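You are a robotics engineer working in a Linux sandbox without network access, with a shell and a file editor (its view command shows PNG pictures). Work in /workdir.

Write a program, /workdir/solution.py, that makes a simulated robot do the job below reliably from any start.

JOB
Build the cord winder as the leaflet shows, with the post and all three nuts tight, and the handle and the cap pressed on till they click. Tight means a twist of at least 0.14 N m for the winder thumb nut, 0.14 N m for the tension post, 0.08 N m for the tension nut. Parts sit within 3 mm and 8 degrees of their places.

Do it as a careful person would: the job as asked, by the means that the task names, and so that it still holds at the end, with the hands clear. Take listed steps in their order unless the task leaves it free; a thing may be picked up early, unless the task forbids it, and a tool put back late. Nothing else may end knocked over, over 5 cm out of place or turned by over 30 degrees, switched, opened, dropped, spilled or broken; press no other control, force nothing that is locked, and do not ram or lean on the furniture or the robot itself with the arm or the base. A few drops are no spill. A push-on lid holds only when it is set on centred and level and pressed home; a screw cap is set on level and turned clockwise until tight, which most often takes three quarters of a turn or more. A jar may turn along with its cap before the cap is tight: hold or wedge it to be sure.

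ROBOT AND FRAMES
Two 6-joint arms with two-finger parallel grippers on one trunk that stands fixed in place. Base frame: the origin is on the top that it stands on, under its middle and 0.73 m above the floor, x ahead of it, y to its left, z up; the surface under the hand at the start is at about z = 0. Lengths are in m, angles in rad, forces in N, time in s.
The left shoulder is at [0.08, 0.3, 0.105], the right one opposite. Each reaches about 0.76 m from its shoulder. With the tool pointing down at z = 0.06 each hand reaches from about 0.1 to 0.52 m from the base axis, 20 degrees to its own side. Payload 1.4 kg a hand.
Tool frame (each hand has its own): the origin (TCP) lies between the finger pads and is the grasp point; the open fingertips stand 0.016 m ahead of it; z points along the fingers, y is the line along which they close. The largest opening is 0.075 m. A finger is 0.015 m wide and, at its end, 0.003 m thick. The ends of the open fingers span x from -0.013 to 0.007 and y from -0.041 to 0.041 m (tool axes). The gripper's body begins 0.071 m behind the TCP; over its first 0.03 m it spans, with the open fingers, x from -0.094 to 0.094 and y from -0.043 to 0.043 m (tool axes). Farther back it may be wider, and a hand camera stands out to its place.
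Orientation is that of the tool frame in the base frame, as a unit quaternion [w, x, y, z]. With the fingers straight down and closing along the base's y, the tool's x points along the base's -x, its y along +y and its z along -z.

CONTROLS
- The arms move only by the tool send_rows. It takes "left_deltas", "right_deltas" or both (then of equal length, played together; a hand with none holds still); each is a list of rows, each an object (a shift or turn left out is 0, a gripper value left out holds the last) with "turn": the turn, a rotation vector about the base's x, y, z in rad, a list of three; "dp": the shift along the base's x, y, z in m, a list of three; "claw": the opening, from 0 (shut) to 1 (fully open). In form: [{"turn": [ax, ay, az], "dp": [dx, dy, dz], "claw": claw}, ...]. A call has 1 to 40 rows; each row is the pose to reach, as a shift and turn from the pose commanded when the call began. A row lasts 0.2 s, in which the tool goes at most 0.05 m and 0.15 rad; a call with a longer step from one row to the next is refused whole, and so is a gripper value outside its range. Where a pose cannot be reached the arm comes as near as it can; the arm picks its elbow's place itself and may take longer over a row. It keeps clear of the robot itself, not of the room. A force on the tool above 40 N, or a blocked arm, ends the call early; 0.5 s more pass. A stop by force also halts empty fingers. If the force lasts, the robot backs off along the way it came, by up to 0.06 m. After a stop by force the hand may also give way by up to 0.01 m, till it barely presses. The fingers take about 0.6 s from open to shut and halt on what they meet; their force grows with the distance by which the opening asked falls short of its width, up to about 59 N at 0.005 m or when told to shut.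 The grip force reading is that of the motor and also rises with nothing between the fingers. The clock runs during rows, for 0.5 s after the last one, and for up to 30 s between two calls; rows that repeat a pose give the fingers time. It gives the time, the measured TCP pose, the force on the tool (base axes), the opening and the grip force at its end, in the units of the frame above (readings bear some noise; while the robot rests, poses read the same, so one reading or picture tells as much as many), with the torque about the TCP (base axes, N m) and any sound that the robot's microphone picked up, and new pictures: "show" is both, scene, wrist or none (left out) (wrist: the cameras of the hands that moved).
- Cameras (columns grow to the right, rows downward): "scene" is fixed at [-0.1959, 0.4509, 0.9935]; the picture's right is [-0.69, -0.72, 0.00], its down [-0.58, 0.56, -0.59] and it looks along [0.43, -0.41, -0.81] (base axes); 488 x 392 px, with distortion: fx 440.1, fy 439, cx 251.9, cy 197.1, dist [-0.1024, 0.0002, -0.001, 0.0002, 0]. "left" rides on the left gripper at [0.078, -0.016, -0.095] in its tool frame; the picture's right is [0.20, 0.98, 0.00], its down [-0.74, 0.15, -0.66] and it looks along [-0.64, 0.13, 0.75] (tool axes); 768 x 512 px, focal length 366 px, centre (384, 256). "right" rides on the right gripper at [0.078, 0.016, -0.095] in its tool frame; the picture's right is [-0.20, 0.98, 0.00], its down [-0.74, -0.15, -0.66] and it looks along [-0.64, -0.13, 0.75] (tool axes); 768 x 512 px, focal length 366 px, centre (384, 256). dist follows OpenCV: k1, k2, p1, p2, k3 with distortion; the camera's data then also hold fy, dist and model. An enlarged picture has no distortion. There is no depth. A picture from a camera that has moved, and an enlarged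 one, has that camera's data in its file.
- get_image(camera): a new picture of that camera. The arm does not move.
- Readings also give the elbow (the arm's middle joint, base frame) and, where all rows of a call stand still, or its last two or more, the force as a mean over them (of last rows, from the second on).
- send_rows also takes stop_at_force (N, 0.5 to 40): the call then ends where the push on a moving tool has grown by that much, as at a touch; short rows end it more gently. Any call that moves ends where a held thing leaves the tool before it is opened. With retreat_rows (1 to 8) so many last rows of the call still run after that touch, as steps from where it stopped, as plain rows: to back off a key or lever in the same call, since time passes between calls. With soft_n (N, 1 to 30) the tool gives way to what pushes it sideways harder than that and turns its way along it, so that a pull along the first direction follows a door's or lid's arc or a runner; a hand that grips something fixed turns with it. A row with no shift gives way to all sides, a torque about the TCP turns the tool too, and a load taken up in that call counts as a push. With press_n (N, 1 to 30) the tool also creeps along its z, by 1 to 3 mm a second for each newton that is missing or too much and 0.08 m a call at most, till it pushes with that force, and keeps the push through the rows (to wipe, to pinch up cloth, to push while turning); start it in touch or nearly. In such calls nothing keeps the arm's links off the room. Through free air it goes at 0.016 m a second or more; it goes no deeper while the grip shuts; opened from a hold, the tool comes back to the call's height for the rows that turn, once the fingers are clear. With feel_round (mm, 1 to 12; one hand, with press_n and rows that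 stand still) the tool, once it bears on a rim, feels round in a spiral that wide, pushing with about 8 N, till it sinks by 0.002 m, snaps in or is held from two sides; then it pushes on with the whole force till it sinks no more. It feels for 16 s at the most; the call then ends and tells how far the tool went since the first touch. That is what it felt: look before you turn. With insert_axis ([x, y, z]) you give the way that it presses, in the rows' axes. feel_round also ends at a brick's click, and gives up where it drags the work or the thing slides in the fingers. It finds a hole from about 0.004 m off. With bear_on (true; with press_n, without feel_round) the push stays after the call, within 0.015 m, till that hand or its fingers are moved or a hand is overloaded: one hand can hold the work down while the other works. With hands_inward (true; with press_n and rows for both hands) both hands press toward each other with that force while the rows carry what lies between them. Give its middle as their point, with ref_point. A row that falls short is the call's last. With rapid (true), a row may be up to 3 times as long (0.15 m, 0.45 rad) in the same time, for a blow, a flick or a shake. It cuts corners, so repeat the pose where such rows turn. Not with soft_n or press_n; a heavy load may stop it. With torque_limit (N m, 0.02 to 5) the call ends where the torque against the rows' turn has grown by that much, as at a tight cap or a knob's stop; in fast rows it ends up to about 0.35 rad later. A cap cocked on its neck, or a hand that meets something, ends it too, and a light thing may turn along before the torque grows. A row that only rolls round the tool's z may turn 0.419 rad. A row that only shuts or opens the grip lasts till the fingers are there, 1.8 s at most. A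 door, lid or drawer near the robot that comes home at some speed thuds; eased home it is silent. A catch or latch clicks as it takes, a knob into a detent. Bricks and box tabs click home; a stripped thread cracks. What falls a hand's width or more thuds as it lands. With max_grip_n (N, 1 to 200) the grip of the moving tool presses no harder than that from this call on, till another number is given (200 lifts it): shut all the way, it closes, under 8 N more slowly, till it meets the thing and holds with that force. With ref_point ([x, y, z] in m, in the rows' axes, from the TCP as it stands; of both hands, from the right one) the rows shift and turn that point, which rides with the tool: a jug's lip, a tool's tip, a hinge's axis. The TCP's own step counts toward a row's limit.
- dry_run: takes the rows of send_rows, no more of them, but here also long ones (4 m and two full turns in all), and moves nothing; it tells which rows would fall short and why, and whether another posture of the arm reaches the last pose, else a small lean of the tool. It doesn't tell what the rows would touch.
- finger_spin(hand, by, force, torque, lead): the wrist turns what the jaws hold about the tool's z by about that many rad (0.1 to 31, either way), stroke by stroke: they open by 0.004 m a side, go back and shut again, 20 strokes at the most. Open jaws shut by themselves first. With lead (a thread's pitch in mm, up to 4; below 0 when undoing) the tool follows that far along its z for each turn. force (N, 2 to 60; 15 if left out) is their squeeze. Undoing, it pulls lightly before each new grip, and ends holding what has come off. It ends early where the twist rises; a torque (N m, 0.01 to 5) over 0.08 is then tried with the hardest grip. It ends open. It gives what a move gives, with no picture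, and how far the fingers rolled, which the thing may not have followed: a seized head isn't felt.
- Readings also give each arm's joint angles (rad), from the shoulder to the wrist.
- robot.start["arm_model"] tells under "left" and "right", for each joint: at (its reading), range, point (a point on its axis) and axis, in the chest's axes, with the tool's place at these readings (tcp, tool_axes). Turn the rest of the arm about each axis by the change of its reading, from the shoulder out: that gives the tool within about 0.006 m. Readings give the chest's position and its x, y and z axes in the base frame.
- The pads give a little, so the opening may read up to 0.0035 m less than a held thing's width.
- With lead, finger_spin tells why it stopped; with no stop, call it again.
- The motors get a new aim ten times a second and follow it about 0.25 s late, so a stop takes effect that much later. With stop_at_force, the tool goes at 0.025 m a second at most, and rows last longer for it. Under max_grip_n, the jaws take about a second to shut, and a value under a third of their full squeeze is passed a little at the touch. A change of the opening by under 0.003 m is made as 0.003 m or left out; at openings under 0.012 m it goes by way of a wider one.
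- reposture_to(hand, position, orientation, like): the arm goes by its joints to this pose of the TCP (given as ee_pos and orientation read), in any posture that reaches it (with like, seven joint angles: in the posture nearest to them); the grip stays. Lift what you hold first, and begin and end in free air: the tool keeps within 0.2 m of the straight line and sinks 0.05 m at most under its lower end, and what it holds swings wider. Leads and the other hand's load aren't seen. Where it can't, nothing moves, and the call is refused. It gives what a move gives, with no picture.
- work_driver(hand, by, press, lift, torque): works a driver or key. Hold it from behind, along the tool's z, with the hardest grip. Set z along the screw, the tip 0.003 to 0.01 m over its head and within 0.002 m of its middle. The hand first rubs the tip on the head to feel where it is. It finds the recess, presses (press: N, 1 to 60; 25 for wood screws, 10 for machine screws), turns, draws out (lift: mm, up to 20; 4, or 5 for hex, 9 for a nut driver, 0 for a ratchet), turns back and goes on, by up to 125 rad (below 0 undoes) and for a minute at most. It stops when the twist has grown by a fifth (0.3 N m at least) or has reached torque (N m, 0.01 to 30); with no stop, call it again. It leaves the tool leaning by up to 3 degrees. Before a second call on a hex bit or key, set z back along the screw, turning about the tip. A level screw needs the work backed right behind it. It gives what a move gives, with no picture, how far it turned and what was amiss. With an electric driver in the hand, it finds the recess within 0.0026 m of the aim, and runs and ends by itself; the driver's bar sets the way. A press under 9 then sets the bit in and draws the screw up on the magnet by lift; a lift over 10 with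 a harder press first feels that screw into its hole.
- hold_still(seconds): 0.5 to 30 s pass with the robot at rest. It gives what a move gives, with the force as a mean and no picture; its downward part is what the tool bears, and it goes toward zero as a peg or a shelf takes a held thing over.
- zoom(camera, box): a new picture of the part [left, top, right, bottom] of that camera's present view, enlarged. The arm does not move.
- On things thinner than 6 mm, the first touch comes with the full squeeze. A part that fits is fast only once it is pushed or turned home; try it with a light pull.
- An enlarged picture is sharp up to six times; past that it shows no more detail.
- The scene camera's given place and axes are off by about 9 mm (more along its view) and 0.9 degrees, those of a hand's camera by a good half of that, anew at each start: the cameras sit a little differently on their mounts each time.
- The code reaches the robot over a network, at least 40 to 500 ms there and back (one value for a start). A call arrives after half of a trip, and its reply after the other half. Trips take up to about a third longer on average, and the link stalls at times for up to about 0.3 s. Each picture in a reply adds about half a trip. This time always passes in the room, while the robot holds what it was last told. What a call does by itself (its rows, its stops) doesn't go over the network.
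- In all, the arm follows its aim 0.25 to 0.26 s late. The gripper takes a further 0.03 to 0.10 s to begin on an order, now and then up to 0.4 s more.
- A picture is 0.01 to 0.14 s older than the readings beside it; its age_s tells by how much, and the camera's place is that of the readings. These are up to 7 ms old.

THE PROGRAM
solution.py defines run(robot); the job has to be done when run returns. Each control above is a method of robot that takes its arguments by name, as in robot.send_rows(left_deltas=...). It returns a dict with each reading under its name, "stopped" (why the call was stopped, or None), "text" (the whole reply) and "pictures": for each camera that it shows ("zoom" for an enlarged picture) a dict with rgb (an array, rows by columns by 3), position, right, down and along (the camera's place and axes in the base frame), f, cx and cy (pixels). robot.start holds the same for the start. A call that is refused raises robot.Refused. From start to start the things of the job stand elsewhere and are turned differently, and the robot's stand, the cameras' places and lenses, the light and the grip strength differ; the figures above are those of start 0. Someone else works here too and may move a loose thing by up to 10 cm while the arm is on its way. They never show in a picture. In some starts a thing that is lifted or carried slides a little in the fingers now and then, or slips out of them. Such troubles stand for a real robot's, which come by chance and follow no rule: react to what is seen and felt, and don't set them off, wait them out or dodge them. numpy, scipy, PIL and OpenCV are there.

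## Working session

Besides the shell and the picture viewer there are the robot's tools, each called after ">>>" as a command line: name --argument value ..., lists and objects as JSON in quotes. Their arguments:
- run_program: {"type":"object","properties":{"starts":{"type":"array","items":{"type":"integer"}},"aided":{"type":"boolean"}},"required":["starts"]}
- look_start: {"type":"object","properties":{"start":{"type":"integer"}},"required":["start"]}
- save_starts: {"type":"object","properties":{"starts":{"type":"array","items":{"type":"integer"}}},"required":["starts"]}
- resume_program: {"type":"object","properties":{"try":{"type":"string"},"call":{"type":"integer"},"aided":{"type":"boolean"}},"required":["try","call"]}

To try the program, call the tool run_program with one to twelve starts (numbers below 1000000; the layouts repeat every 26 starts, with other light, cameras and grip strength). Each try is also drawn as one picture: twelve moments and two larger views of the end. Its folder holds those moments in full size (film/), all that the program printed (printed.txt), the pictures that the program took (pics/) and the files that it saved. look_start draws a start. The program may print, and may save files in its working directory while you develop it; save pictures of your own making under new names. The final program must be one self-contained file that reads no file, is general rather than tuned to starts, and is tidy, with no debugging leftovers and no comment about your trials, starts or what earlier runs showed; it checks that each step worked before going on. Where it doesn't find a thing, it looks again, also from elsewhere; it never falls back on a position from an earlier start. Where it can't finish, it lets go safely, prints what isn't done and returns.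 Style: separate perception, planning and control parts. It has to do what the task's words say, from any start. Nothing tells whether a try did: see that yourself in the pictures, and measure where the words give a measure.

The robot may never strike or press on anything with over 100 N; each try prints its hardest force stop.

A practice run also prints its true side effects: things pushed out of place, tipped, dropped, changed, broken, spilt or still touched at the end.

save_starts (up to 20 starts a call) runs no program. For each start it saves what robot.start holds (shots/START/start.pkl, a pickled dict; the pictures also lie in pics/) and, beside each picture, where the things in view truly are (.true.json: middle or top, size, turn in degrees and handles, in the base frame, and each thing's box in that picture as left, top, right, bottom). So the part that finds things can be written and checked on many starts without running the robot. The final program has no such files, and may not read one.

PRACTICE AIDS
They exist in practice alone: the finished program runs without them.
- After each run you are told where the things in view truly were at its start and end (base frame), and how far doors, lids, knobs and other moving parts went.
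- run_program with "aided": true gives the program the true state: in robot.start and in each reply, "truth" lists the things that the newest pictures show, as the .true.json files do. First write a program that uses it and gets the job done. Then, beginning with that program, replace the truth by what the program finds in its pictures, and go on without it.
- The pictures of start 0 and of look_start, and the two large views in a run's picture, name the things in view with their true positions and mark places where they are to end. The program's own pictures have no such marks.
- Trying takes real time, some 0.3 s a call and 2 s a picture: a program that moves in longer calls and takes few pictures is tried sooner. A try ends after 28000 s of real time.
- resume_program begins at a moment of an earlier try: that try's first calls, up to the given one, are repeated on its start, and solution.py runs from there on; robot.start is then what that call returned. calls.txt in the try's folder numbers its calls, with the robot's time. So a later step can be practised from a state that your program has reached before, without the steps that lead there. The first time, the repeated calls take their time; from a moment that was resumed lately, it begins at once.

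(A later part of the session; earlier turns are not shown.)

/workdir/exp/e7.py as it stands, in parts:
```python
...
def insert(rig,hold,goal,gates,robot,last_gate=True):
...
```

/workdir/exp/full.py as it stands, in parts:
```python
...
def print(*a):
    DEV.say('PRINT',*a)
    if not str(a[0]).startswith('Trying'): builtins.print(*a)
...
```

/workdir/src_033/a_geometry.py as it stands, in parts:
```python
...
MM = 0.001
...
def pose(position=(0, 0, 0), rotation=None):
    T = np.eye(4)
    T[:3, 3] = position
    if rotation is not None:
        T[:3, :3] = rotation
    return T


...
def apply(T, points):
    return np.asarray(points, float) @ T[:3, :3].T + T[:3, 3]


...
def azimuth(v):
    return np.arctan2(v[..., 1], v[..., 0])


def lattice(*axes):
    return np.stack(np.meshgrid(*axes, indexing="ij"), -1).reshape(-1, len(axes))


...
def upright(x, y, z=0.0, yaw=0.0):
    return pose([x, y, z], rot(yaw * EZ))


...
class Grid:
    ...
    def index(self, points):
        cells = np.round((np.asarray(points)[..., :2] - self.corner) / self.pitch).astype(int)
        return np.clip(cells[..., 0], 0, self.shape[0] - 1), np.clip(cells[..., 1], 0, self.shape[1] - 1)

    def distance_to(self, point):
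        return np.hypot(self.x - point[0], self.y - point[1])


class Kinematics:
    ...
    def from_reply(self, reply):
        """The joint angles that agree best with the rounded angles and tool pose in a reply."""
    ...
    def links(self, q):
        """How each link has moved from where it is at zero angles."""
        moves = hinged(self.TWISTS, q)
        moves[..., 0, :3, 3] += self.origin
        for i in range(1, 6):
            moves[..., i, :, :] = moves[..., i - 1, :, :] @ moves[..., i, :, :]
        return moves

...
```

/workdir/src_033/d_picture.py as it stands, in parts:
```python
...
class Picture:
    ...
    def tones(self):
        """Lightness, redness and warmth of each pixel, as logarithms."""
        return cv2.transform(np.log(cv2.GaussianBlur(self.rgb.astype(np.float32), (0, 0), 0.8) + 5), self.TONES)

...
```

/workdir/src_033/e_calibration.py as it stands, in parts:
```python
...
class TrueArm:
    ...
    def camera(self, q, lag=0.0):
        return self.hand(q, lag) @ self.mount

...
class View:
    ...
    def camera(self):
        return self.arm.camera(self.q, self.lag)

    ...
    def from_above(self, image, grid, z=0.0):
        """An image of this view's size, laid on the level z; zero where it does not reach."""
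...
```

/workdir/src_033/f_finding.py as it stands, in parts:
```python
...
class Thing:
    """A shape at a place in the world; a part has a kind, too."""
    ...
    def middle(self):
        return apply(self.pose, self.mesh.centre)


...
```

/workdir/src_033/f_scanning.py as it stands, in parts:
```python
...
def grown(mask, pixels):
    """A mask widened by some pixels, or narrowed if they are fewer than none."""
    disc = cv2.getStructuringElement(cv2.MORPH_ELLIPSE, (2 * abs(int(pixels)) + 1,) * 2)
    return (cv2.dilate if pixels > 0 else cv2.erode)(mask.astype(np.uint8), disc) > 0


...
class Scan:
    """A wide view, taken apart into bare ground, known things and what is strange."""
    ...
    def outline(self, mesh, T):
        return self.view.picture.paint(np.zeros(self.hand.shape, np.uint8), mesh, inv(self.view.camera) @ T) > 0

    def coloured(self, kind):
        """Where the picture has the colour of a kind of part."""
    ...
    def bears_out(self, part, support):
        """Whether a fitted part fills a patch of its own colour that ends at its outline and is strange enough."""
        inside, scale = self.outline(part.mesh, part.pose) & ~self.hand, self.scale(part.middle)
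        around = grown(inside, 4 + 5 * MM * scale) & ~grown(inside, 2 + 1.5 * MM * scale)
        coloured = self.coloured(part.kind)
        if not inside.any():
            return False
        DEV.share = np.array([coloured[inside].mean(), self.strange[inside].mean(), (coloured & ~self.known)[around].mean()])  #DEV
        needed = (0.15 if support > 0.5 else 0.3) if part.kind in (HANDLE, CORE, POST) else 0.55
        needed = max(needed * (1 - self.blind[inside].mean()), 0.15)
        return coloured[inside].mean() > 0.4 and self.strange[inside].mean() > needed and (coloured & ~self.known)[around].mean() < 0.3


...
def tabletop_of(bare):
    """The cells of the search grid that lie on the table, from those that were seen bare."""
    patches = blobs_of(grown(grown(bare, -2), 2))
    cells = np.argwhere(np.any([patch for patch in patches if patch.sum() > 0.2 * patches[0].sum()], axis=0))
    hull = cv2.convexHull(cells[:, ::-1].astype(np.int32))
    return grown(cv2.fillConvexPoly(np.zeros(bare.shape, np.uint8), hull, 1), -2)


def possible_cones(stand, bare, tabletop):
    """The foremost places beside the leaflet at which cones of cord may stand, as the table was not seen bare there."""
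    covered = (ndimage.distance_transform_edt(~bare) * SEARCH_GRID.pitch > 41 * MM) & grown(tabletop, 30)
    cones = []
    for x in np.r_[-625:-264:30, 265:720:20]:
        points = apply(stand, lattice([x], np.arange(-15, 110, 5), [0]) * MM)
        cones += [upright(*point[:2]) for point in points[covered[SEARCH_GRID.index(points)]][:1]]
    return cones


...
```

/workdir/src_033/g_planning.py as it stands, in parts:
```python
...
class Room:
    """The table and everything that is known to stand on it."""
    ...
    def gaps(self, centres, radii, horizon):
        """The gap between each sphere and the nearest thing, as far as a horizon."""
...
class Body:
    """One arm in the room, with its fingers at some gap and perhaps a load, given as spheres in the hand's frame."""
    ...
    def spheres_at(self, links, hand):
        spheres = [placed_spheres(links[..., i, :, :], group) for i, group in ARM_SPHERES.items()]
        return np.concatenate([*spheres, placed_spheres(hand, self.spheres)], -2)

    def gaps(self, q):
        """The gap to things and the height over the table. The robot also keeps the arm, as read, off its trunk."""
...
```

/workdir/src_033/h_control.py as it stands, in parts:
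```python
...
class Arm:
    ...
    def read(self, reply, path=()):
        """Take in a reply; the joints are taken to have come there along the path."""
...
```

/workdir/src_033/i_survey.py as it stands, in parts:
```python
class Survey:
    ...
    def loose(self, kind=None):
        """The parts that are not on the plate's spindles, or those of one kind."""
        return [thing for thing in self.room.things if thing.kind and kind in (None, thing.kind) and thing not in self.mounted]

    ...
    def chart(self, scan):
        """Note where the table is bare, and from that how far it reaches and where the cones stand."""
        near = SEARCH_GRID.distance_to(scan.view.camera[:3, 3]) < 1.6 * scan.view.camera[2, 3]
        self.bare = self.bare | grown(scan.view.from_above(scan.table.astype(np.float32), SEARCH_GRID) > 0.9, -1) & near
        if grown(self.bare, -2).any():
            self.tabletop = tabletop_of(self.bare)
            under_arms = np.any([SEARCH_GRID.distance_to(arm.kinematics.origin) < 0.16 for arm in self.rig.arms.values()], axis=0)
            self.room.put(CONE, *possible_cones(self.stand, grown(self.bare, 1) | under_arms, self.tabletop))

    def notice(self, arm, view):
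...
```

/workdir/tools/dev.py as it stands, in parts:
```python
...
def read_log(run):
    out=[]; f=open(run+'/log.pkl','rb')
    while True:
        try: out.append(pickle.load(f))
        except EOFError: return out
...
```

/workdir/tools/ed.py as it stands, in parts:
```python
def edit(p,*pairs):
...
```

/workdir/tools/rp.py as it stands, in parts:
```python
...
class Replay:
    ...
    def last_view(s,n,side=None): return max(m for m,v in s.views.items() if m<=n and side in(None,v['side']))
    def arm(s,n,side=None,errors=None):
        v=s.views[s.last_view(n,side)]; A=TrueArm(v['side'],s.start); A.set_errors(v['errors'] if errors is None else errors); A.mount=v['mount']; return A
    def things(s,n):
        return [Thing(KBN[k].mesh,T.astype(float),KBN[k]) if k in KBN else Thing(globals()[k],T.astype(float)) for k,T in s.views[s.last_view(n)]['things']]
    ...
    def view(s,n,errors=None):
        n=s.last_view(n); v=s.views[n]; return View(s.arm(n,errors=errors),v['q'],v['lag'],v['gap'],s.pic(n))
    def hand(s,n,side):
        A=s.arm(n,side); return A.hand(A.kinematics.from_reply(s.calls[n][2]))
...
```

```bash
cd /workdir; grep -n "CONE\|ARM_SPHERES\|def hand_spheres\|TALL_THINGS" -A0 src/*.py | cut -c1-220; cat > /tmp/c190b.py <<'E'
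exec(open('/workdir/tools/rp.py').read())
R=Replay('034_start190')
true=Thing(CONE,upright(0.650,-0.180))
for n in (109,115,119,123,149,152):
    print(n,'cones',[tuple((t.middle[:2]*1e3).round().astype(int)) for t in R.things(n) if t.mesh is CONE and t.middle[1]<0][:9])
print('leaflet',[ (t.pose[:3,3]*1e3, np.degrees(azimuth(t.pose[:3,0]))) for t in R.things(119) if t.mesh is LEAFLET])
prev={}
for n in sorted(R.calls):
    name,kw,r=R.calls[n]
    if not 104<=n<=176: 
        if n<104 and 'left_joint angles' in r: last=r
        continue
    if name=='send_rows':
        for side in('left','right'):
            if kw.get(side+'_deltas'):
                A=R.arm(n,side); q=A.kinematics.from_reply(r)
                b=Body(A,Room([true]),r[side+'_finger_gap'])
                sp=b.spheres_at(A.links(q),A.hand(q))
                g=Room([true]).gaps(sp[:,:3],sp[:,3],0.2)
                print(n,side,len(kw[side+'_deltas']),'hand',A.hand(q)[:3,3]*1e3,'gap %.0f'%(g.min()*1e3),'at',sp[g.argmin()]*1e3,r['stopped'])
E
python /tmp/c190b.py
```

```text
src/c_models.py:42:def hand_spheres(gap):
--
src/c_models.py:62:ARM_SPHERES = {1: np.array([(20, 0, z, 50) for z in (130, 200, 264)]) * MM,
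--
src/c_models.py:99:LOW_THINGS, TALL_THINGS = Mesh(box(-400, 900, -900, 900, 0, 70)), Mesh(box(215, 700, -45, 150, 0, 170))
src/c_models.py:100:CONE = Mesh(lathe([(0, 0), (47, 0), (44, 70), (37, 145), (17, 145), (15, 165), (0, 165)], 24))
--
src/f_finding.py:25:    real = [thing for thing in things if thing.mesh not in (LOW_THINGS, TALL_THINGS)]
--
src/f_scanning.py:88:            if thing.mesh in (SHOULDER, TRUNK_FOOT, POLE, LEAFLET, CONE, FOLDED_ARM):
--
src/g_planning.py:81:        spheres = [placed_spheres(links[..., i, :, :], group) for i, group in ARM_SPHERES.items()]
--
src/i_rig.py:101:                        self.room.put(TALL_THINGS, stand)
--
src/i_rig.py:113:        self.room.put(TALL_THINGS)
--
src/i_survey.py:58:            self.room.put(CONE, *possible_cones(self.stand, grown(self.bare, 1) | under_arms, self.tabletop))
109 cones [(np.int64(650), np.int64(-286)), (np.int64(665), np.int64(-405)), (np.int64(686), np.int64(-424)), (np.int64(741), np.int64(-442)), (np.int64(626), np.int64(-547)), (np.int64(627), np.int64(-567))]
115 cones [(np.int64(650), np.int64(-286)), (np.int64(665), np.int64(-405)), (np.int64(686), np.int64(-424)), (np.int64(741), np.int64(-442)), (np.int64(626), np.int64(-547)), (np.int64(627), np.int64(-567))]
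119 cones [(np.int64(650), np.int64(-286)), (np.int64(665), np.int64(-405)), (np.int64(686), np.int64(-424)), (np.int64(741), np.int64(-442)), (np.int64(626), np.int64(-547)), (np.int64(627), np.int64(-567))]
123 cones [(np.int64(650), np.int64(-286)), (np.int64(665), np.int64(-405)), (np.int64(686), np.int64(-424)), (np.int64(741), np.int64(-442)), (np.int64(626), np.int64(-547)), (np.int64(627), np.int64(-567))]
149 cones [(np.int64(650), np.int64(-286)), (np.int64(665), np.int64(-405)), (np.int64(686), np.int64(-424)), (np.int64(741), np.int64(-442)), (np.int64(626), np.int64(-547)), (np.int64(627), np.int64(-567))]
152 cones [(np.int64(650), np.int64(-286)), (np.int64(665), np.int64(-405)), (np.int64(686), np.int64(-424)), (np.int64(741), np.int64(-442)), (np.int64(626), np.int64(-547)), (np.int64(627), np.int64(-567))]
leaflet [(array([514.6, 133.8,   1.5]), np.float64(-87.50000005801299))]
104 left 19 hand [198.8 305.3 168.8] gap 200 at [ 22.3 299.8 219.7  50. ] None
105 right 6 hand [ 244.6 -194.3  123.6] gap 200 at [  58.  -298.5  234.4   50. ] None
108 right 14 hand [ 569.2 -156.3  119.9] gap 23 at [ 582.8 -163.1  113.     1.9] None
114 right 14 hand [202.8  33.6 182.8] gap 200 at [  86.8 -271.2  234.8   50. ] None
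118 right 24 hand [ 416.7 -268.2  124.4] gap 142 at [ 454.3 -177.6  180.4   14. ] None
122 right 9 hand [ 602.9 -190.1  116.3] gap -13 at [ 618.7 -188.7  108.3    1.6] None
124 right 23 hand [ 493.8 -299.8  171.1] gap 137 at [ 507.9 -293.4  162.2    1.6] None
125 right 19 hand [ 597.1 -364.2  137.5] gap 130 at [ 598.  -348.3  129.7    1.6] None
128 right 20 hand [ 199.5 -294.2  172.5] gap 200 at [  22.8 -298.3  223.1   50. ] None
129 left 6 hand [172.9 335.9 125.5] gap 200 at [ 41.8 299.8 227.5  50. ] None
131 left 6 hand [197.7 305.8 169.6] gap 200 at [ 22.  300.  219.8  50. ] None
132 right 17 hand [ 541.6 -278.5  113.7] gap 88 at [ 557.4 -276.   105.9    1.6] None
135 right 17 hand [ 201.2 -294.1  172. ] gap 200 at [  23.4 -298.6  223.4   50. ] None
136 left 17 hand [195.3 466.2 169.6] gap 200 at [ 26.7 297.3 222.   50. ] None
138 left 17 hand [197.6 305.6 170.4] gap 200 at [ 22.1 299.7 219.4  50. ] None
139 right 18 hand [ 561.3 -329.7  114.1] gap 87 at [ 553.8 -250.5  223.6   22. ] None
142 right 16 hand [ 281.4 -193.8  111.4] gap 182 at [ 419.9 -297.6  195.6   38. ] None
145 right 19 hand [  86.1 -395.8  143.4] gap 200 at [  58.6 -242.2  211.2   50. ] None
147 right 23 hand [ 406.5 -479.1  136. ] gap 200 at [  94.5 -312.8  235.6   50. ] None
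148 right 9 hand [ 556.  -325.9  112.9] gap 76 at [ 535.6 -236.7  179.    14. ] None
151 right 12 hand [ 629.4 -160.8  173.9] gap 2 at [ 632.8 -167.8  158.     1.6] None
153 right 22 hand [ -35.5 -149.   111.1] gap 200 at [  57.2 -306.   233.4   50. ] None
155 right 20 hand [ 458.8 -204.7  155.2] gap 127 at [ 502.2 -282.6  181.6   14. ] None
158 right 9 hand [ 575.  -409.   162.7] gap 180 at [ 577.7 -393.3  154.8    1.6] None
161 right 21 hand [ 201.3 -292.4  171.8] gap 200 at [  23.9 -298.9  223.7   50. ] None
162 left 18 hand [504.9 328.8 175.7] gap 200 at [139.7 332.9 214.8  50. ] None
165 left 8 hand [603.7 403.3 111.4] gap 200 at [163.5 341.7 195.3  50. ] None
167 left 26 hand [197.  303.8 170.2] gap 200 at [ 21.2 300.  218.8  50. ] None
168 right 18 hand [ 565.7 -274.5  123.1] gap 51 at [ 557.5 -213.5  165.2    7. ] None
171 right 9 hand [ 463.1 -343.5  156. ] gap 133 at [ 463.9 -184.3  240.5   38. ] None
174 right 27 hand [ 515.2 -200.5  116.4] gap 58 at [ 553.1 -199.   180.5    7. ] None
175 right 13 hand [ 585.7 -133.7  115. ] gap 10 at [ 587.3 -180.4  144.6    9. ] None
```

```bash
cd /workdir; ls runs | sed 's/_.*//' | uniq -c | tail -16; cat > /tmp/cs.py <<'E'
exec(open('/workdir/tools/rp.py').read())
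import os,re
rows={}
for run in sorted(glob.glob('/workdir/runs/0[23]*')):
    if int(run.split('/')[-1][:3])<22 or not os.path.exists(run+'/log.pkl'): continue
    try: L=dev.read_log(run)
    except Exception as e: continue
    cones=[];leaf=None;est=None
    for n,name,kw,r,t in L:
        for th in r.get('truth',[]):
            if 'cone' in th['name'] and th['centre'][2]>0.08 and not any(np.linalg.norm(np.array(th['centre'])-c)<0.03 for c in cones): cones.append(np.array(th['centre']))
            if 'leaflet' in th['name']: leaf=th
        if name=='note:view':
            for k,T in kw['things']:
                if k=='LEAFLET': est=T.astype(float)
    if leaf is None or est is None: continue
    s=int(run.split('start')[1])
    print(run.split('/')[-1],'L%d'%(s%26),'yaw true %.0f est %.1f'%(leaf['yaw'],np.degrees(azimuth(est[:3,0]))),[tuple(int(v) for v in apply(inv(est),c)[:2]*1e3) for c in sorted(cones,key=lambda c:abs(apply(inv(est),c)[0]))],[tuple(int(v) for v in c[:2]*1e3) for c in cones])
E
python /tmp/cs.py | sort -k2,2V | awk '{k=$2; c[k]++; if(c[k]<=2) print}'
```

```text
      1 019
     12 020
     12 021
     12 022
      2 023
      4 024
     12 025
      6 026
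     12 027
     12 028
      2 029
      1 030
      1 031
      1 032
     12 033
     12 034
027_start156 L0 yaw true -86 est -87.2 [(277, 142), (391, 134)] [(600, -430), (590, -545)]
034_start182 L0 yaw true -86 est -86.8 [(278, 140)] [(600, -430)]
027_start131 L1 yaw true -45 est -45.7 [(331, 137)] [(799, -92)]
034_start183 L1 yaw true -45 est -46.0 [(331, 138)] [(799, -92)]
027_start132 L2 yaw true -45 est -45.2 [(277, 133), (392, 128)] [(873, -180), (799, -92)]
034_start184 L2 yaw true -45 est -45.0 [(277, 132), (392, 127)] [(873, -180), (799, -92)]
027_start133 L3 yaw true -45 est -44.8 [(334, 141), (449, 136)] [(873, -322), (799, -233)]
034_start185 L3 yaw true -45 est -44.8 [(331, 141)] [(799, -233)]
027_start134 L4 yaw true -87 est -85.0 [(358, 128), (471, 118), (587, 121)] [(590, -295), (605, -410), (600, -180)]
034_start186 L4 yaw true -87 est -85.3 [(358, 129), (471, 119), (587, 122)] [(590, -295), (605, -410), (600, -180)]
027_start135 L5 yaw true -88 est -88.3 [(360, 151), (474, 144)] [(650, -580), (640, -695)]
034_start187 L5 yaw true -88 est -88.5 [(469, 144)] [(640, -695)]
027_start136 L6 yaw true -41 est -40.5 [(329, 133), (442, 123)] [(799, -92), (873, -180)]
034_start188 L6 yaw true -41 est -40.7 [(329, 134), (443, 125)] [(799, -92), (873, -180)]
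026_start111 L7 yaw true -44 est -44.5 [] []
034_start189 L7 yaw true -44 est -44.3 [(318, 145), (433, 140)] [(799, -92), (873, -180)]
027_start138 L8 yaw true -88 est -88.0 [(319, 134), (433, 127), (549, 132)] [(640, -295), (650, -180), (655, -410)]
034_start190 L8 yaw true -88 est -87.5 [(319, 131), (433, 123), (549, 128)] [(650, -180), (655, -410), (640, -295)]
027_start139 L9 yaw true -92 est -90.7 [(318, 143), (433, 139)] [(600, -430), (590, -545)]
034_start191 L9 yaw true -92 est -91.0 [(314, 143), (429, 139)] [(600, -430), (590, -545)]
026_start114 L10 yaw true -48 est -49.0 [(284, 168), (399, 167), (513, 179)] [(799, -92), (873, -180), (965, -251)]
029_start140 L10 yaw true -48 est -48.5 [(285, 167), (400, 166), (514, 177)] [(799, -92), (873, -180), (965, -251)]
027_start141 L11 yaw true -43 est -43.8 [(275, 139), (389, 133)] [(799, -92), (873, -180)]
034_start193 L11 yaw true -43 est -44.0 [(275, 140), (389, 134), (505, 140)] [(799, -92), (873, -180), (965, -251)]
027_start142 L12 yaw true -90 est -93.0 [(281, 150), (396, 148)] [(640, -695), (650, -580)]
034_start194 L12 yaw true -90 est -92.3 [(287, 149), (403, 146)] [(650, -580), (640, -695)]
022_start39 L13 yaw true -32 est -20.8 [(393, 100)] [(799, -92)]
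024_start65 L13 yaw true -44 est -43.3 [(389, 131), (503, 124), (619, 130)] [(799, -92), (873, -180), (965, -251)]
022_start40 L14 yaw true -91 est -90.2 [] []
025_start92 L14 yaw true -91 est -88.5 [] []
022_start41 L15 yaw true -89 est -87.2 [(354, 125), (468, 117)] [(640, -695), (650, -580)]
025_start93 L15 yaw true -89 est -87.0 [(356, 124), (470, 116)] [(650, -580), (640, -695)]
022_start42 L16 yaw true -47 est -46.7 [] []
024_start68 L16 yaw true -47 est -46.7 [] []
022_start43 L17 yaw true -45 est -45.7 [] []
025_start95 L17 yaw true -44 est -45.7 [(312, 149), (427, 145)] [(799, -92), (873, -180)]
022_start44 L18 yaw true -92 est -91.3 [(302, 143), (417, 139), (531, 148)] [(640, -295), (650, -180), (655, -410)]
025_start96 L18 yaw true -92 est -91.0 [(302, 142), (417, 138)] [(650, -180), (640, -295)]
022_start45 L19 yaw true -46 est -47.2 [] []
025_start97 L19 yaw true -46 est -47.0 [(324, 156), (439, 153)] [(799, -92), (873, -180)]
022_start46 L20 yaw true -90 est -92.0 [(359, 146)] [(650, -480)]
025_start98 L20 yaw true -90 est -92.3 [(357, 147), (472, 144), (586, 154)] [(650, -480), (640, -595), (655, -710)]
022_start47 L21 yaw true -44 est -44.8 [(317, 134), (432, 129)] [(799, -92), (873, -180)]
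025_start99 L21 yaw true -44 est -44.5 [(317, 134), (432, 128)] [(799, -92), (873, -180)]
022_start48 L22 yaw true -42 est -42.8 [(305, 139), (420, 132)] [(799, -163), (873, -251)]
025_start100 L22 yaw true -42 est -43.0 [(302, 140), (417, 133), (532, 138)] [(799, -163), (873, -251), (965, -322)]
022_start49 L23 yaw true -43 est -43.5 [(289, 140)] [(799, -92)]
024_start75 L23 yaw true -43 est -43.3 [(290, 139), (404, 132)] [(799, -92), (873, -180)]
022_start50 L24 yaw true -26 est -26.0 [] []
024_start76 L24 yaw true -49 est -49.3 [(372, 157), (487, 156)] [(799, -92), (873, -180)]
033_start207 L25 yaw true -47 est -46.2 [(325, 151), (440, 147)] [(799, -92), (873, -180)]
```

```bash
cd /workdir; cat > /tmp/rj.py <<'E'
import sys; sys.path.insert(0,'/workdir/tools')
import dev,numpy as np,glob,os,re
for run in sorted(glob.glob('/workdir/runs/0[23]*')):
    if int(run.split('/')[-1][:3])<22 or not os.path.exists(run+'/log.pkl'): continue
    rej=[]
    for line in open(run+'/log.txt'):
        m=re.match(r'\s*(\d+)\s+reject (.*?) \[(.*?)\] tilt\s+(\d+) sup (\S+) vis (\S+) \[(.*?)\] (\w+)',line)
        if m and float(m[5])>0.55:
            sh=np.array(m[7].split(),float)
            if sh[0]<=0.4 and sh[0]>0.08: rej.append((int(m[1]),m[2],np.array(m[3].split(),float),float(m[5]),sh,m[8]))
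    if not rej: continue
    L=dev.read_log(run); T=[(n,th) for n,name,kw,r,t in L for th in r.get('truth',[])]
    if not T: continue
    for n,k,p,s,sh,g in rej:
        c=[(np.linalg.norm(np.array(th['centre'])[:2]*1e3-p[:2]),th['name']) for m,th in T if abs(m-n)<4]
        d,nm=min(c) if c else (999,'')
        print(run.split('/')[-1],n,k,s,sh,g,'->',nm,'%.0f'%d,'TRUE' if k.split()[-1] in nm and k.split()[0] in nm and d<15 else '')
E
python /tmp/rj.py
```

```text
022_start41 68 tension disc 0.66 [0.38 0.   0.  ] lean -> reel core 21 
022_start45 77 thumb nut 0.79 [0.21 0.92 0.  ] rest -> winder thumb nut 4 TRUE
022_start45 77 thumb nut 0.81 [0.21 0.93 0.  ] lean -> winder thumb nut 4 TRUE
022_start45 101 thumb nut 0.8 [0.15 0.91 0.  ] rest -> winder thumb nut 5 TRUE
022_start45 107 thumb nut 0.8 [0.19 0.51 0.  ] rest -> winder thumb nut 5 TRUE
022_start45 107 thumb nut 0.82 [0.19 0.51 0.  ] lean -> winder thumb nut 5 TRUE
024_start65 259 tension nut 0.82 [0.4 1.  0. ] rest -> tension nut 7 TRUE
024_start65 262 tension nut 0.73 [0.2 1.  0. ] rest -> tension nut 8 TRUE
025_start95 77 reel core 0.71 [0.38 0.78 0.04] rest -> reel core 8 TRUE
025_start95 100 tension nut 0.73 [0.3 1.  0. ] rest -> tension nut 8 TRUE
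025_start95 100 tension nut 0.74 [0.3 1.  0. ] lean -> tension nut 8 TRUE
025_start97 80 thumb nut 0.72 [0.15 0.91 0.  ] rest -> winder thumb nut 5 TRUE
025_start97 80 thumb nut 0.71 [0.14 0.91 0.  ] lean -> winder thumb nut 5 TRUE
026_start121 80 drive flange 0.68 [0.16 0.9  0.03] rest -> reel core 34 
026_start121 82 tension nut 0.66 [0.2 1.  0. ] rest -> tension nut 9 TRUE
026_start121 124 idler cap 0.65 [0.25 0.28 0.  ] rest -> tension nut 7 
026_start121 141 idler cap 0.64 [0.35 0.19 0.  ] rest -> tension nut 6 
033_start192 69 reel core 0.63 [0.23 0.55 0.19] lean -> reel core 3 TRUE
033_start200 98 idler gear 0.79 [0.3 1.  0. ] rest -> idler gear 1 TRUE
033_start200 98 idler gear 0.77 [0.3 1.  0. ] lean -> idler gear 1 TRUE
033_start201 78 thumb nut 0.77 [0.13 0.9  0.  ] rest -> winder thumb nut 5 TRUE
033_start201 101 crank wheel 0.69 [0.25 0.34 0.  ] rest -> crank wheel 1 TRUE
033_start201 145 thumb nut 0.8 [0.13 0.88 0.  ] rest -> winder thumb nut 5 TRUE
033_start201 145 thumb nut 0.78 [0.13 0.88 0.  ] lean -> winder thumb nut 5 TRUE
033_start74 71 top flange 0.76 [0.1  1.   0.01] rest -> top flange 7 TRUE
034_start190 107 drive flange 0.71 [0.24 0.92 0.  ] rest -> drive flange 5 TRUE
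034_start190 107 drive flange 0.68 [0.24 0.92 0.  ] lean -> drive flange 5 TRUE
```

```bash
cd /workdir; cat > /tmp/c190c.py <<'E'
exec(open('/workdir/tools/rp.py').read())
R=Replay('034_start190')
bare=np.zeros(SEARCH_GRID.shape,bool); tiles=[]
under=SEARCH_GRID.distance_to(np.array([0.650,-0.180,0]))<0.04
for n in sorted(R.views):
    if n>110: break
    v=R.view(n); s=Scan(v)
    near = SEARCH_GRID.distance_to(v.camera[:3, 3]) < 1.6 * v.camera[2, 3]
    add=grown(v.from_above(s.table.astype(np.float32), SEARCH_GRID) > 0.9, -1) & near
    bare|=add
    print(n,R.views[n]['side'],(add&under).sum(),under.sum())
    if (add&under).any():
        im=v.picture.rgb.copy(); o=im.copy(); o[s.table]=(0.6*o[s.table]+[0,100,0]).astype(np.uint8); tiles.append(np.hstack([im,o]))
        m=s.outline(CONE,upright(0.65,-0.18)); print('  cone tones',np.percentile(s.tones[grown(m,-6)&s.table],[10,50,90],axis=0).round(2).tolist() if (grown(m,-6)&s.table).any() else None)
cv2.imwrite('/tmp/bare190.png',cv2.resize(np.vstack(tiles[:3]),None,fx=0.7,fy=0.7)[:,:,::-1])
E
python /tmp/c190c.py
```

```text
8 right 6 197
  cone tones [[-0.58, -0.06, -0.06], [-0.44, -0.0, 0.0], [-0.31, 0.01, 0.01]]
10 right 0 197
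12 right 0 197
14 right 0 197
16 right 0 197
18 right 0 197
21 right 0 197
24 right 0 197
27 right 0 197
29 right 0 197
32 left 0 197
34 left 0 197
36 left 59 197
  cone tones [[-0.62, 0.04, 0.04], [-0.33, 0.06, 0.05], [-0.2, 0.07, 0.07]]
38 left 68 197
  cone tones [[-0.43, 0.06, 0.06], [-0.27, 0.07, 0.08], [-0.19, 0.09, 0.09]]
41 left 0 197
43 left 0 197
46 left 0 197
49 left 0 197
51 left 0 197
53 left 0 197
56 right 0 197
58 right 0 197
62 right 0 197
65 right 0 197
67 right 0 197
75 right 0 197
86 right 0 197
90 right 0 197
94 right 0 197
99 left 0 197
106 right 0 197
109 right 0 197
```

View /tmp/bare190.png

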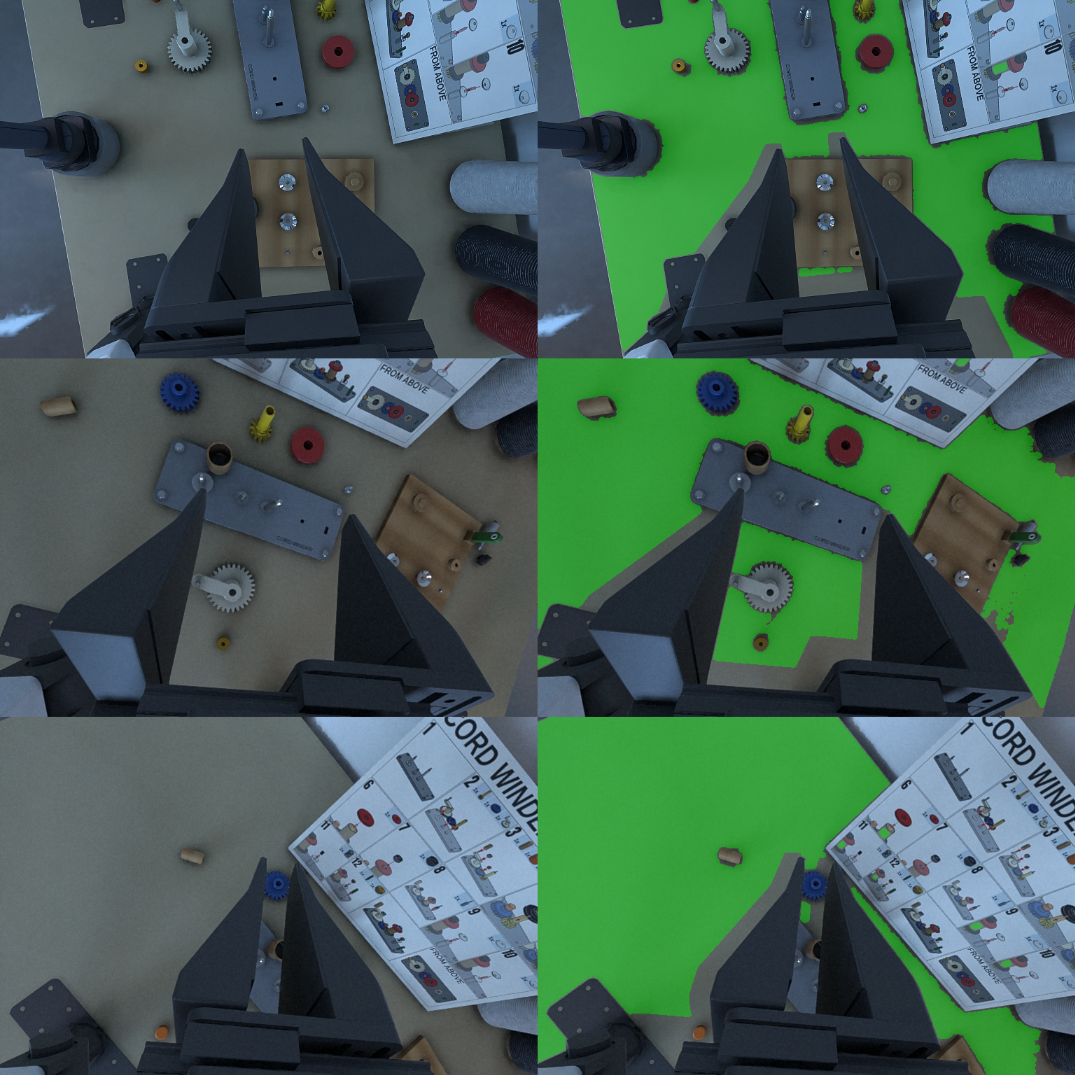

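```bash
cd /workdir; sed -n 80,135p src/i_rig.py; grep -n "SEARCH_GRID =" src/*.py; cat > /tmp/c190c.py <<'E'
exec(open('/workdir/tools/rp.py').read())
R=Replay('034_start190')
bare=np.zeros(SEARCH_GRID.shape,bool); tiles=[]
under=SEARCH_GRID.distance_to(np.array([0.650,-0.180,0]))<0.047
err={s:R.views[R.last_view(110,s)]['errors'] for s in('left','right')}
cnt=np.zeros(SEARCH_GRID.shape)
for n in sorted(R.views):
    if n>110: break
    v=R.view(n,err[R.views[n]['side']]); s=Scan(v)
    near = SEARCH_GRID.distance_to(v.camera[:3, 3]) < 1.6 * v.camera[2, 3]
    add=grown(v.from_above(s.table.astype(np.float32), SEARCH_GRID) > 0.9, -1) & near
    bare|=add; cnt+=add
    D=ndimage.distance_transform_edt(~grown(bare,1))*SEARCH_GRID.pitch
    print(n,R.views[n]['side'],(add&under).sum(),under.sum(),'%.0f'%(D[under].max()*1e3),end=' | ')
im=np.stack([np.minimum(cnt*60,255),bare*160,under*200],-1).astype(np.uint8)
cv2.imwrite('/tmp/bare190b.png',cv2.resize(im,None,fx=2.5,fy=2.5,interpolation=cv2.INTER_NEAREST))
E
python /tmp/c190c.py
```

```text
            route = first_reachable(self.body(arm, gap), arm.q, q[None])
            if route:
                arm.move(route, claw=gap)
                views.append(self.look(arm))
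        return views

    def get_bearings(self):
        """Find the plate, the leaflet, the board and the arms' errors. Gives the leaflet's stand and the views."""
        views, stand = [], None
        for arm in self.arms.values():
            own = []
            for yaw in (0, 0.3, -0.3, 0.6):
                own += self.first_views(arm, yaw)
                arm.model.mount, support = fit_mount(own[-4:]) if own else (arm.model.mount, 0.0)
                waiting = own if support > 0.35 else []
                for _ in range(2):
                    waiting = [view for view in waiting if not sight_mark(self.calibration, view, PLATE)]
                if stand is None and own:
                    stand = find_leaflet(views + own)
                    if stand is not None:
                        self.put_leaflet(stand)
                        self.room.put(TALL_THINGS, stand)
                        self.room.put(LOW_THINGS, np.eye(4))
                if support > 0.35 and stand is not None and self.calibration.plate is not None:
                    break
            else:
                raise Trouble(f"the {arm.side} camera does not show its fingers, the plate and the leaflet")
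            self.room.put(PLATE, self.calibration.plate)
            views += own + self.calibrate(arm, PLATE, 6)
        self.calibration.anchor()
        stand = next(T for T in (find_leaflet(views[::2]), stand) if T is not None)
        self.put_leaflet(stand)
        self.room.put(PLATE, self.calibration.plate)
        self.room.put(TALL_THINGS)
        return stand, views

    def put_leaflet(self, stand):
        self.room.put(LEAFLET, stand @ LEAFLET_FACE)
        self.room.put(BEHIND_LEAFLET, stand)

    def calibrate(self, arm, mark, count):
        """Look at the plate or the board from the postures that tell most about the arm."""
        postures, views = self.postures[arm.side], []
        low, high = mark.vertices.min(0), mark.vertices.max(0)
        outline = apply(self.calibration.place(mark), lattice(*np.linspace(0.93 * low[:2], 0.93 * high[:2], 4).T, [BOARD_TOP * MM]))
        quality = sharpness(self.last_view[arm.side], postures, outline)
        worth = np.sqrt(np.minimum(quality, 1.3).mean(1)) * ((quality > 0).mean(1) > 0.7)
        choice = np.argsort(-worth * np.random.default_rng(2).uniform(0.7, 1, len(worth)))[:min(300, (worth > 0).sum())]
        self.use(arm)
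        choice = choice[self.body(arm).clearance(postures[choice]) > Body.MARGIN + 4 * MM][:80]
        for _ in range(min(count, len(choice))):
            choice = np.array(sorted(choice, key=lambda i: -worth[i] * self.calibration.gain(arm.side, postures[i], mark)))
            route = first_reachable(self.body(arm), arm.q, postures[choice])
            if route is None:
                break
            arm.move(route)
src/f_finding.py:7:SEARCH_GRID = Grid(5 * MM)
8 right 0 277 52 | 10 right 0 277 52 | 12 right 0 277 52 | 14 right 0 277 52 | 16 right 0 277 52 | 18 right 0 277 52 | 21 right 0 277 52 | 24 right 0 277 52 | 27 right 0 277 52 | 29 right 0 277 52 | 32 left 0 277 50 | 34 left 0 277 50 | 36 left 2 277 49 | 38 left 1 277 49 | 41 left 0 277 49 | 43 left 0 277 49 | 46 left 0 277 49 | 49 left 0 277 49 | 51 left 0 277 49 | 53 left 0 277 49 | 56 right 15 277 47 | 58 right 0 277 47 | 62 right 0 277 47 | 65 right 0 277 47 | 67 right 2 277 46 | 75 right 0 277 46 | 86 right 13 277 45 | 90 right 0 277 45 | 94 right 0 277 45 | 99 left 0 277 45 | 106 right 0 277 45 | 109 right 0 277 43 | 
```

```bash
cd /workdir; grep -n "def lattice" -A4 src/a_geometry.py; cat > /tmp/e1.py <<'E'
exec(open('/workdir/tools/ed.py').read())
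edit('f_scanning.py',
('''    covered = (ndimage.distance_transform_edt(~bare) * SEARCH_GRID.pitch > 41 * MM) & grown(tabletop, 30)
    cones = []
    for x in np.r_[-625:-264:30, 265:720:20]:
        points = apply(stand, lattice([x], np.arange(-15, 110, 5), [0]) * MM)
''','''    covered = (ndimage.distance_transform_edt(~bare) * SEARCH_GRID.pitch > 36 * MM) & grown(tabletop, 30)
    cones = []
    for x in np.r_[-625:-264:25, 265:720:25]:
        points = apply(stand, lattice([0], np.arange(-15, 110, 5), x + np.array([0, -5, 5, -10, 10]))[:, ::-1] * MM)
'''),
('''        return coloured[inside].mean() > 0.4 and self.strange[inside].mean() > needed and (coloured & ~self.known)[around].mean() < 0.3
''','''        filled = coloured[inside].mean() > (0.1 if support > 0.7 else 0.4)
        return filled and self.strange[inside].mean() > needed and (coloured & ~self.known)[around].mean() < 0.3
'''))
edit('i_survey.py',
('''            under_arms = np.any([SEARCH_GRID.distance_to(arm.kinematics.origin) < 0.16 for arm in self.rig.arms.values()], axis=0)
            self.room.put(CONE, *possible_cones(self.stand, grown(self.bare, 1) | under_arms, self.tabletop))
''','''            taken = [SEARCH_GRID.distance_to(arm.kinematics.origin) < 0.16 for arm in self.rig.arms.values()]
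            taken += [SEARCH_GRID.distance_to(part.middle) < 20 * MM for part in self.loose(CRANK)]
            self.room.put(CONE, *possible_cones(self.stand, grown(self.bare, 1) | np.any(taken, axis=0), self.tabletop))
'''))
E
python /tmp/e1.py; cat > /tmp/cn.py <<'E'
import sys
exec(open('/workdir/tools/rp.py').read())
def old_cones(stand,bare,tabletop):
    covered = (ndimage.distance_transform_edt(~bare) * SEARCH_GRID.pitch > 41 * MM) & grown(tabletop, 30)
    cones = []
    for x in np.r_[-625:-264:30, 265:720:20]:
        points = apply(stand, lattice([x], np.arange(-15, 110, 5), [0]) * MM)
        cones += [upright(*point[:2]) for point in points[covered[SEARCH_GRID.index(points)]][:1]]
    return cones
for run in sys.argv[1:]:
    R=Replay(run); cones=[]; parts={}
    for n,name,kw,r,t in R.L:
        for th in r.get('truth',[]):
            c=np.array(th['centre'])
            if 'cone' in th['name']:
                if c[2]>0.08 and not any(np.linalg.norm(c-d)<0.03 for d in cones): cones.append(c)
            elif 'leaflet' not in th['name'] and c[2]<0.04: parts[th['name'],tuple((c*50).round())]=c
    err={s:R.views[R.last_view(70,s)]['errors'] for s in('left','right')}
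    stand=next(t.pose for t in R.things(70) if t.mesh is BEHIND_LEAFLET)
    bare=np.zeros(SEARCH_GRID.shape,bool); out=[]; marks=[70,250]
    for n in sorted(R.views):
        if n>marks[0]:
            tt=tabletop_of(bare); ua=np.any([SEARCH_GRID.distance_to(R.arm(70,s).kinematics.origin)<0.16 for s in err],axis=0)
            cr=[SEARCH_GRID.distance_to(t.middle)<0.02 for t in R.things(n) if t.kind is CRANK]
            D=ndimage.distance_transform_edt(~grown(bare,1))*5
            txt='peak %s'%[int(D[SEARCH_GRID.distance_to(c)<0.02].max(initial=0)) for c in cones]
            for f,b in((old_cones,grown(bare,1)|ua),(possible_cones,grown(bare,1)|np.any([ua,*cr],axis=0))):
                C=np.array([T[:2,3] for T in f(stand,b,tt)]).reshape(-1,2)
                txt+=' n%d miss %s part %d'%(len(C),[int(1e3*np.linalg.norm(C-c[:2],axis=1).min(initial=1)) for c in cones],1e3*min(np.linalg.norm(C-c[:2],axis=1).min(initial=1) for c in parts.values()))
            out.append(txt); marks.pop(0)
            if not marks: break
        v=R.view(n,err[R.views[n]['side']] if n<60 else None); s=Scan(v)
        near = SEARCH_GRID.distance_to(v.camera[:3, 3]) < 1.6 * v.camera[2, 3]
        bare|=grown(v.from_above(s.table.astype(np.float32), SEARCH_GRID) > 0.9, -1) & near
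    print('L%d'%(int(run.split('start')[1])%26),' || '.join(out),flush=True)
E
(python /tmp/cn.py $(ls runs | grep ^033) > /tmp/cn1.txt 2>&1 &  python /tmp/cn.py $(ls runs | grep ^034) > /tmp/cn2.txt 2>&1; wait); cat /tmp/cn1.txt /tmp/cn2.txt | sort -V
```

```text
130:def lattice(*axes):
131-    return np.stack(np.meshgrid(*axes, indexing="ij"), -1).reshape(-1, len(axes))
132-
133-
134-def tilt_of(T):
L0 peak [50] n13 miss [6] part 175 n15 miss [5] part 167 || peak [50] n13 miss [6] part 175 n15 miss [5] part 167
L1 peak [41] n10 miss [20] part 145 n12 miss [18] part 130 || peak [41] n10 miss [20] part 145 n12 miss [18] part 130
L2 peak [50, 45] n9 miss [17, 10] part 155 n10 miss [7, 3] part 146 || peak [50, 45] n9 miss [17, 10] part 155 n10 miss [7, 3] part 146
L3 peak [49] n12 miss [7] part 169 n10 miss [3] part 162 || peak [45] n11 miss [15] part 183 n9 miss [9] part 176
L4 peak [33, 42, 35] n10 miss [43, 22, 109] part 221 n16 miss [23, 14, 18] part 205 || peak [30, 39, 35] n5 miss [117, 27, 227] part 317 n10 miss [38, 17, 20] part 205
L5 peak [47] n11 miss [14] part 155 n13 miss [6] part 145 || peak [35] n7 miss [28] part 169 n11 miss [19] part 161
L6 peak [50, 50] n15 miss [4, 7] part 219 n16 miss [11, 8] part 212 || peak [50, 50] n14 miss [17, 2] part 238 n16 miss [6, 7] part 224
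L7 peak [50, 55] n13 miss [7, 11] part 238 n14 miss [14, 21] part 227 || peak [50, 53] n8 miss [7, 11] part 238 n14 miss [14, 14] part 227
L8 peak [46, 49, 46] n12 miss [15, 6, 17] part 222 n18 miss [4, 6, 7] part 212 || peak [0, 47, 42] n5 miss [105, 15, 17] part 222 n9 miss [105, 6, 5] part 212
L9 peak [46, 44] n12 miss [13, 14] part 129 n13 miss [6, 8] part 124 || peak [46, 42] n9 miss [13, 14] part 129 n12 miss [6, 8] part 124
L10 peak [55, 49, 0] n7 miss [17, 15, 92] part 116 n9 miss [18, 20, 88] part 106 || peak [53, 49, 0] n6 miss [17, 15, 92] part 121 n9 miss [17, 20, 88] part 112
L11 peak [39, 50, 0] n10 miss [32, 16, 40] part 257 n11 miss [17, 15, 35] part 252 || peak [39, 50, 0] n10 miss [32, 16, 40] part 257 n11 miss [17, 15, 35] part 252
L12 peak [58, 65] n23 miss [4, 6] part 89 n19 miss [16, 11] part 76 || peak [29, 65] n20 miss [42, 6] part 94 n17 miss [41, 11] part 80
L14 peak [] n20 miss [] part 175 n17 miss [] part 166 || peak [] n20 miss [] part 187 n17 miss [] part 174
L15 peak [30, 35] n20 miss [28, 25] part 151 n17 miss [23, 23] part 146 || peak [30, 35] n20 miss [28, 25] part 151 n17 miss [23, 23] part 146
L16 peak [46, 42] n7 miss [17, 21] part 166 n9 miss [11, 6] part 151 || peak [42, 42] n6 miss [22, 21] part 166 n8 miss [16, 6] part 151
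L18 peak [49, 46] n13 miss [14, 17] part 199 n17 miss [9, 3] part 188 || peak [39, 46] n9 miss [102, 17] part 199 n13 miss [19, 3] part 188
L19 peak [52, 50] n10 miss [6, 13] part 301 n12 miss [8, 17] part 286 || peak [52, 50] n9 miss [6, 13] part 301 n10 miss [8, 18] part 286
L20 peak [25] n14 miss [32] part 235 n13 miss [40] part 221 || peak [25] n13 miss [32] part 235 n12 miss [41] part 221
L21 peak [38, 45] n13 miss [25, 15] part 128 n15 miss [19, 15] part 122 || peak [38, 45] n9 miss [25, 15] part 128 n10 miss [19, 15] part 122
L22 peak [46] n11 miss [4] part 287 n12 miss [15] part 278 || peak [46] n11 miss [4] part 287 n12 miss [15] part 278
L22 peak [50, 40] n7 miss [11, 120] part 330 n11 miss [8, 14] part 280 || peak [50, 38] n7 miss [11, 120] part 330 n8 miss [8, 18] part 282
L23 peak [52, 57] n12 miss [12, 11] part 99 n12 miss [17, 10] part 99 || peak [52, 57] n12 miss [12, 11] part 99 n12 miss [17, 10] part 99
L25 peak [35, 43] n7 miss [120, 17] part 218 n9 miss [119, 13] part 215 || peak [32, 40] n7 miss [120, 22] part 222 n9 miss [124, 15] part 219
```

```bash
cd /workdir; cat > /tmp/e1.py <<'E'
exec(open('/workdir/tools/ed.py').read())
edit('f_scanning.py',('SEARCH_GRID.pitch > 36 * MM','SEARCH_GRID.pitch > 27 * MM'))
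edit('i_survey.py',('for part in self.loose(CRANK)]','for part in self.loose()]'))
E
python /tmp/e1.py; sed -i 's/if t.kind is CRANK\]/if t.kind]/; s/for f,b in((old_cones,grown(bare,1)|ua),(possible_cones,grown(bare,1)|np.any(\[ua,\*cr\],axis=0))):/for f,b in((possible_cones,grown(bare,1)|ua),):/' /tmp/cn.py; (python /tmp/cn.py $(ls runs | grep ^033) 024_start65 024_start76 > /tmp/cn1.txt 2>&1 &  python /tmp/cn.py $(ls runs | grep ^034) 025_start95 > /tmp/cn2.txt 2>&1; wait); cat /tmp/cn1.txt /tmp/cn2.txt | sort -V; grep -n "def distance_to" -A3 src/*.py
```

```text
L0 peak [50] n17 miss [16] part 156 || peak [50] n17 miss [14] part 158
L1 peak [41] n16 miss [21] part 122 || peak [41] n16 miss [21] part 122
L2 peak [50, 45] n14 miss [8, 14] part 136 || peak [50, 45] n14 miss [8, 14] part 136
L3 peak [49] n11 miss [10] part 153 || peak [45] n11 miss [11] part 171
L4 peak [33, 42, 35] n19 miss [8, 3, 8] part 196 || peak [30, 39, 35] n13 miss [8, 7, 9] part 196
L5 peak [47] n17 miss [7] part 135 || peak [35] n16 miss [10] part 150
L6 peak [50, 50] n18 miss [16, 18] part 206 || peak [50, 50] n18 miss [11, 18] part 210
L7 peak [50, 55] n16 miss [24, 29] part 220 || peak [50, 53] n15 miss [24, 24] part 220
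L8 peak [46, 49, 46] n21 miss [13, 14, 7] part 202 || peak [0, 47, 42] n12 miss [107, 6, 6] part 202
L9 peak [46, 44] n15 miss [6, 1] part 114 || peak [46, 42] n14 miss [6, 1] part 114
L10 peak [55, 49, 0] n14 miss [28, 29, 24] part 97 || peak [53, 49, 0] n14 miss [28, 29, 24] part 106
L11 peak [39, 50, 0] n18 miss [20, 16, 24] part 242 || peak [39, 50, 0] n18 miss [20, 16, 24] part 242
L12 peak [58, 65] n19 miss [29, 21] part 66 || peak [29, 65] n17 miss [49, 21] part 73
L13 peak [42, 42, 0] n14 miss [4, 8, 60] part 149 || peak [42, 42, 0] n13 miss [4, 8, 60] part 149
L14 peak [] n18 miss [] part 156 || peak [] n17 miss [] part 168
L15 peak [30, 35] n17 miss [14, 12] part 136 || peak [30, 35] n17 miss [14, 12] part 136
L16 peak [46, 42] n15 miss [1, 4] part 141 || peak [42, 42] n13 miss [6, 4] part 141
L17 peak [51, 50] n16 miss [14, 18] part 108 || peak [51, 46] n13 miss [14, 22] part 111
L18 peak [49, 46] n20 miss [9, 7] part 178 || peak [39, 46] n18 miss [15, 7] part 178
L19 peak [52, 50] n14 miss [16, 18] part 281 || peak [52, 50] n11 miss [16, 27] part 281
L20 peak [25] n15 miss [30] part 207 || peak [25] n14 miss [30] part 211
L21 peak [38, 45] n17 miss [11, 12] part 113 || peak [38, 45] n14 miss [11, 12] part 113
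L22 peak [46] n15 miss [24] part 269 || peak [46] n15 miss [24] part 269
L22 peak [50, 40] n14 miss [21, 16] part 271 || peak [50, 38] n12 miss [21, 11] part 273
L23 peak [52, 57] n17 miss [29, 25] part 85 || peak [52, 57] n17 miss [29, 25] part 85
L24 peak [50, 42] n14 miss [10, 12] part 258 || peak [49, 42] n13 miss [10, 12] part 258
L25 peak [35, 43] n12 miss [10, 5] part 147 || peak [32, 40] n12 miss [14, 5] part 156
src/a_geometry.py:182:    def distance_to(self, point):
src/a_geometry.py-183-        return np.hypot(self.x - point[0], self.y - point[1])
src/a_geometry.py-184-
src/a_geometry.py-185-
```

```bash
cd /workdir; python -c "exec(open('/workdir/solution.py').read())"; head -c 400 solution.py
```

```text
import sys; sys.path.insert(0,'/workdir/tools')
import dev; dev.one_thread(); dev.load_src(globals())
# development wrapper: logs to log.txt, prints little
import os,time,traceback,builtins,pickle
KN={'crank wheel':CRANK,'idler gear':IDLER,'reel pinion':PINION,'drive flange':DRIVE_FLANGE,'reel core':CORE,'top flange':TOP_FLANGE,'tension disc':DISC,'tension spring':SPRING,'cord guide':GUIDE,'winder
```

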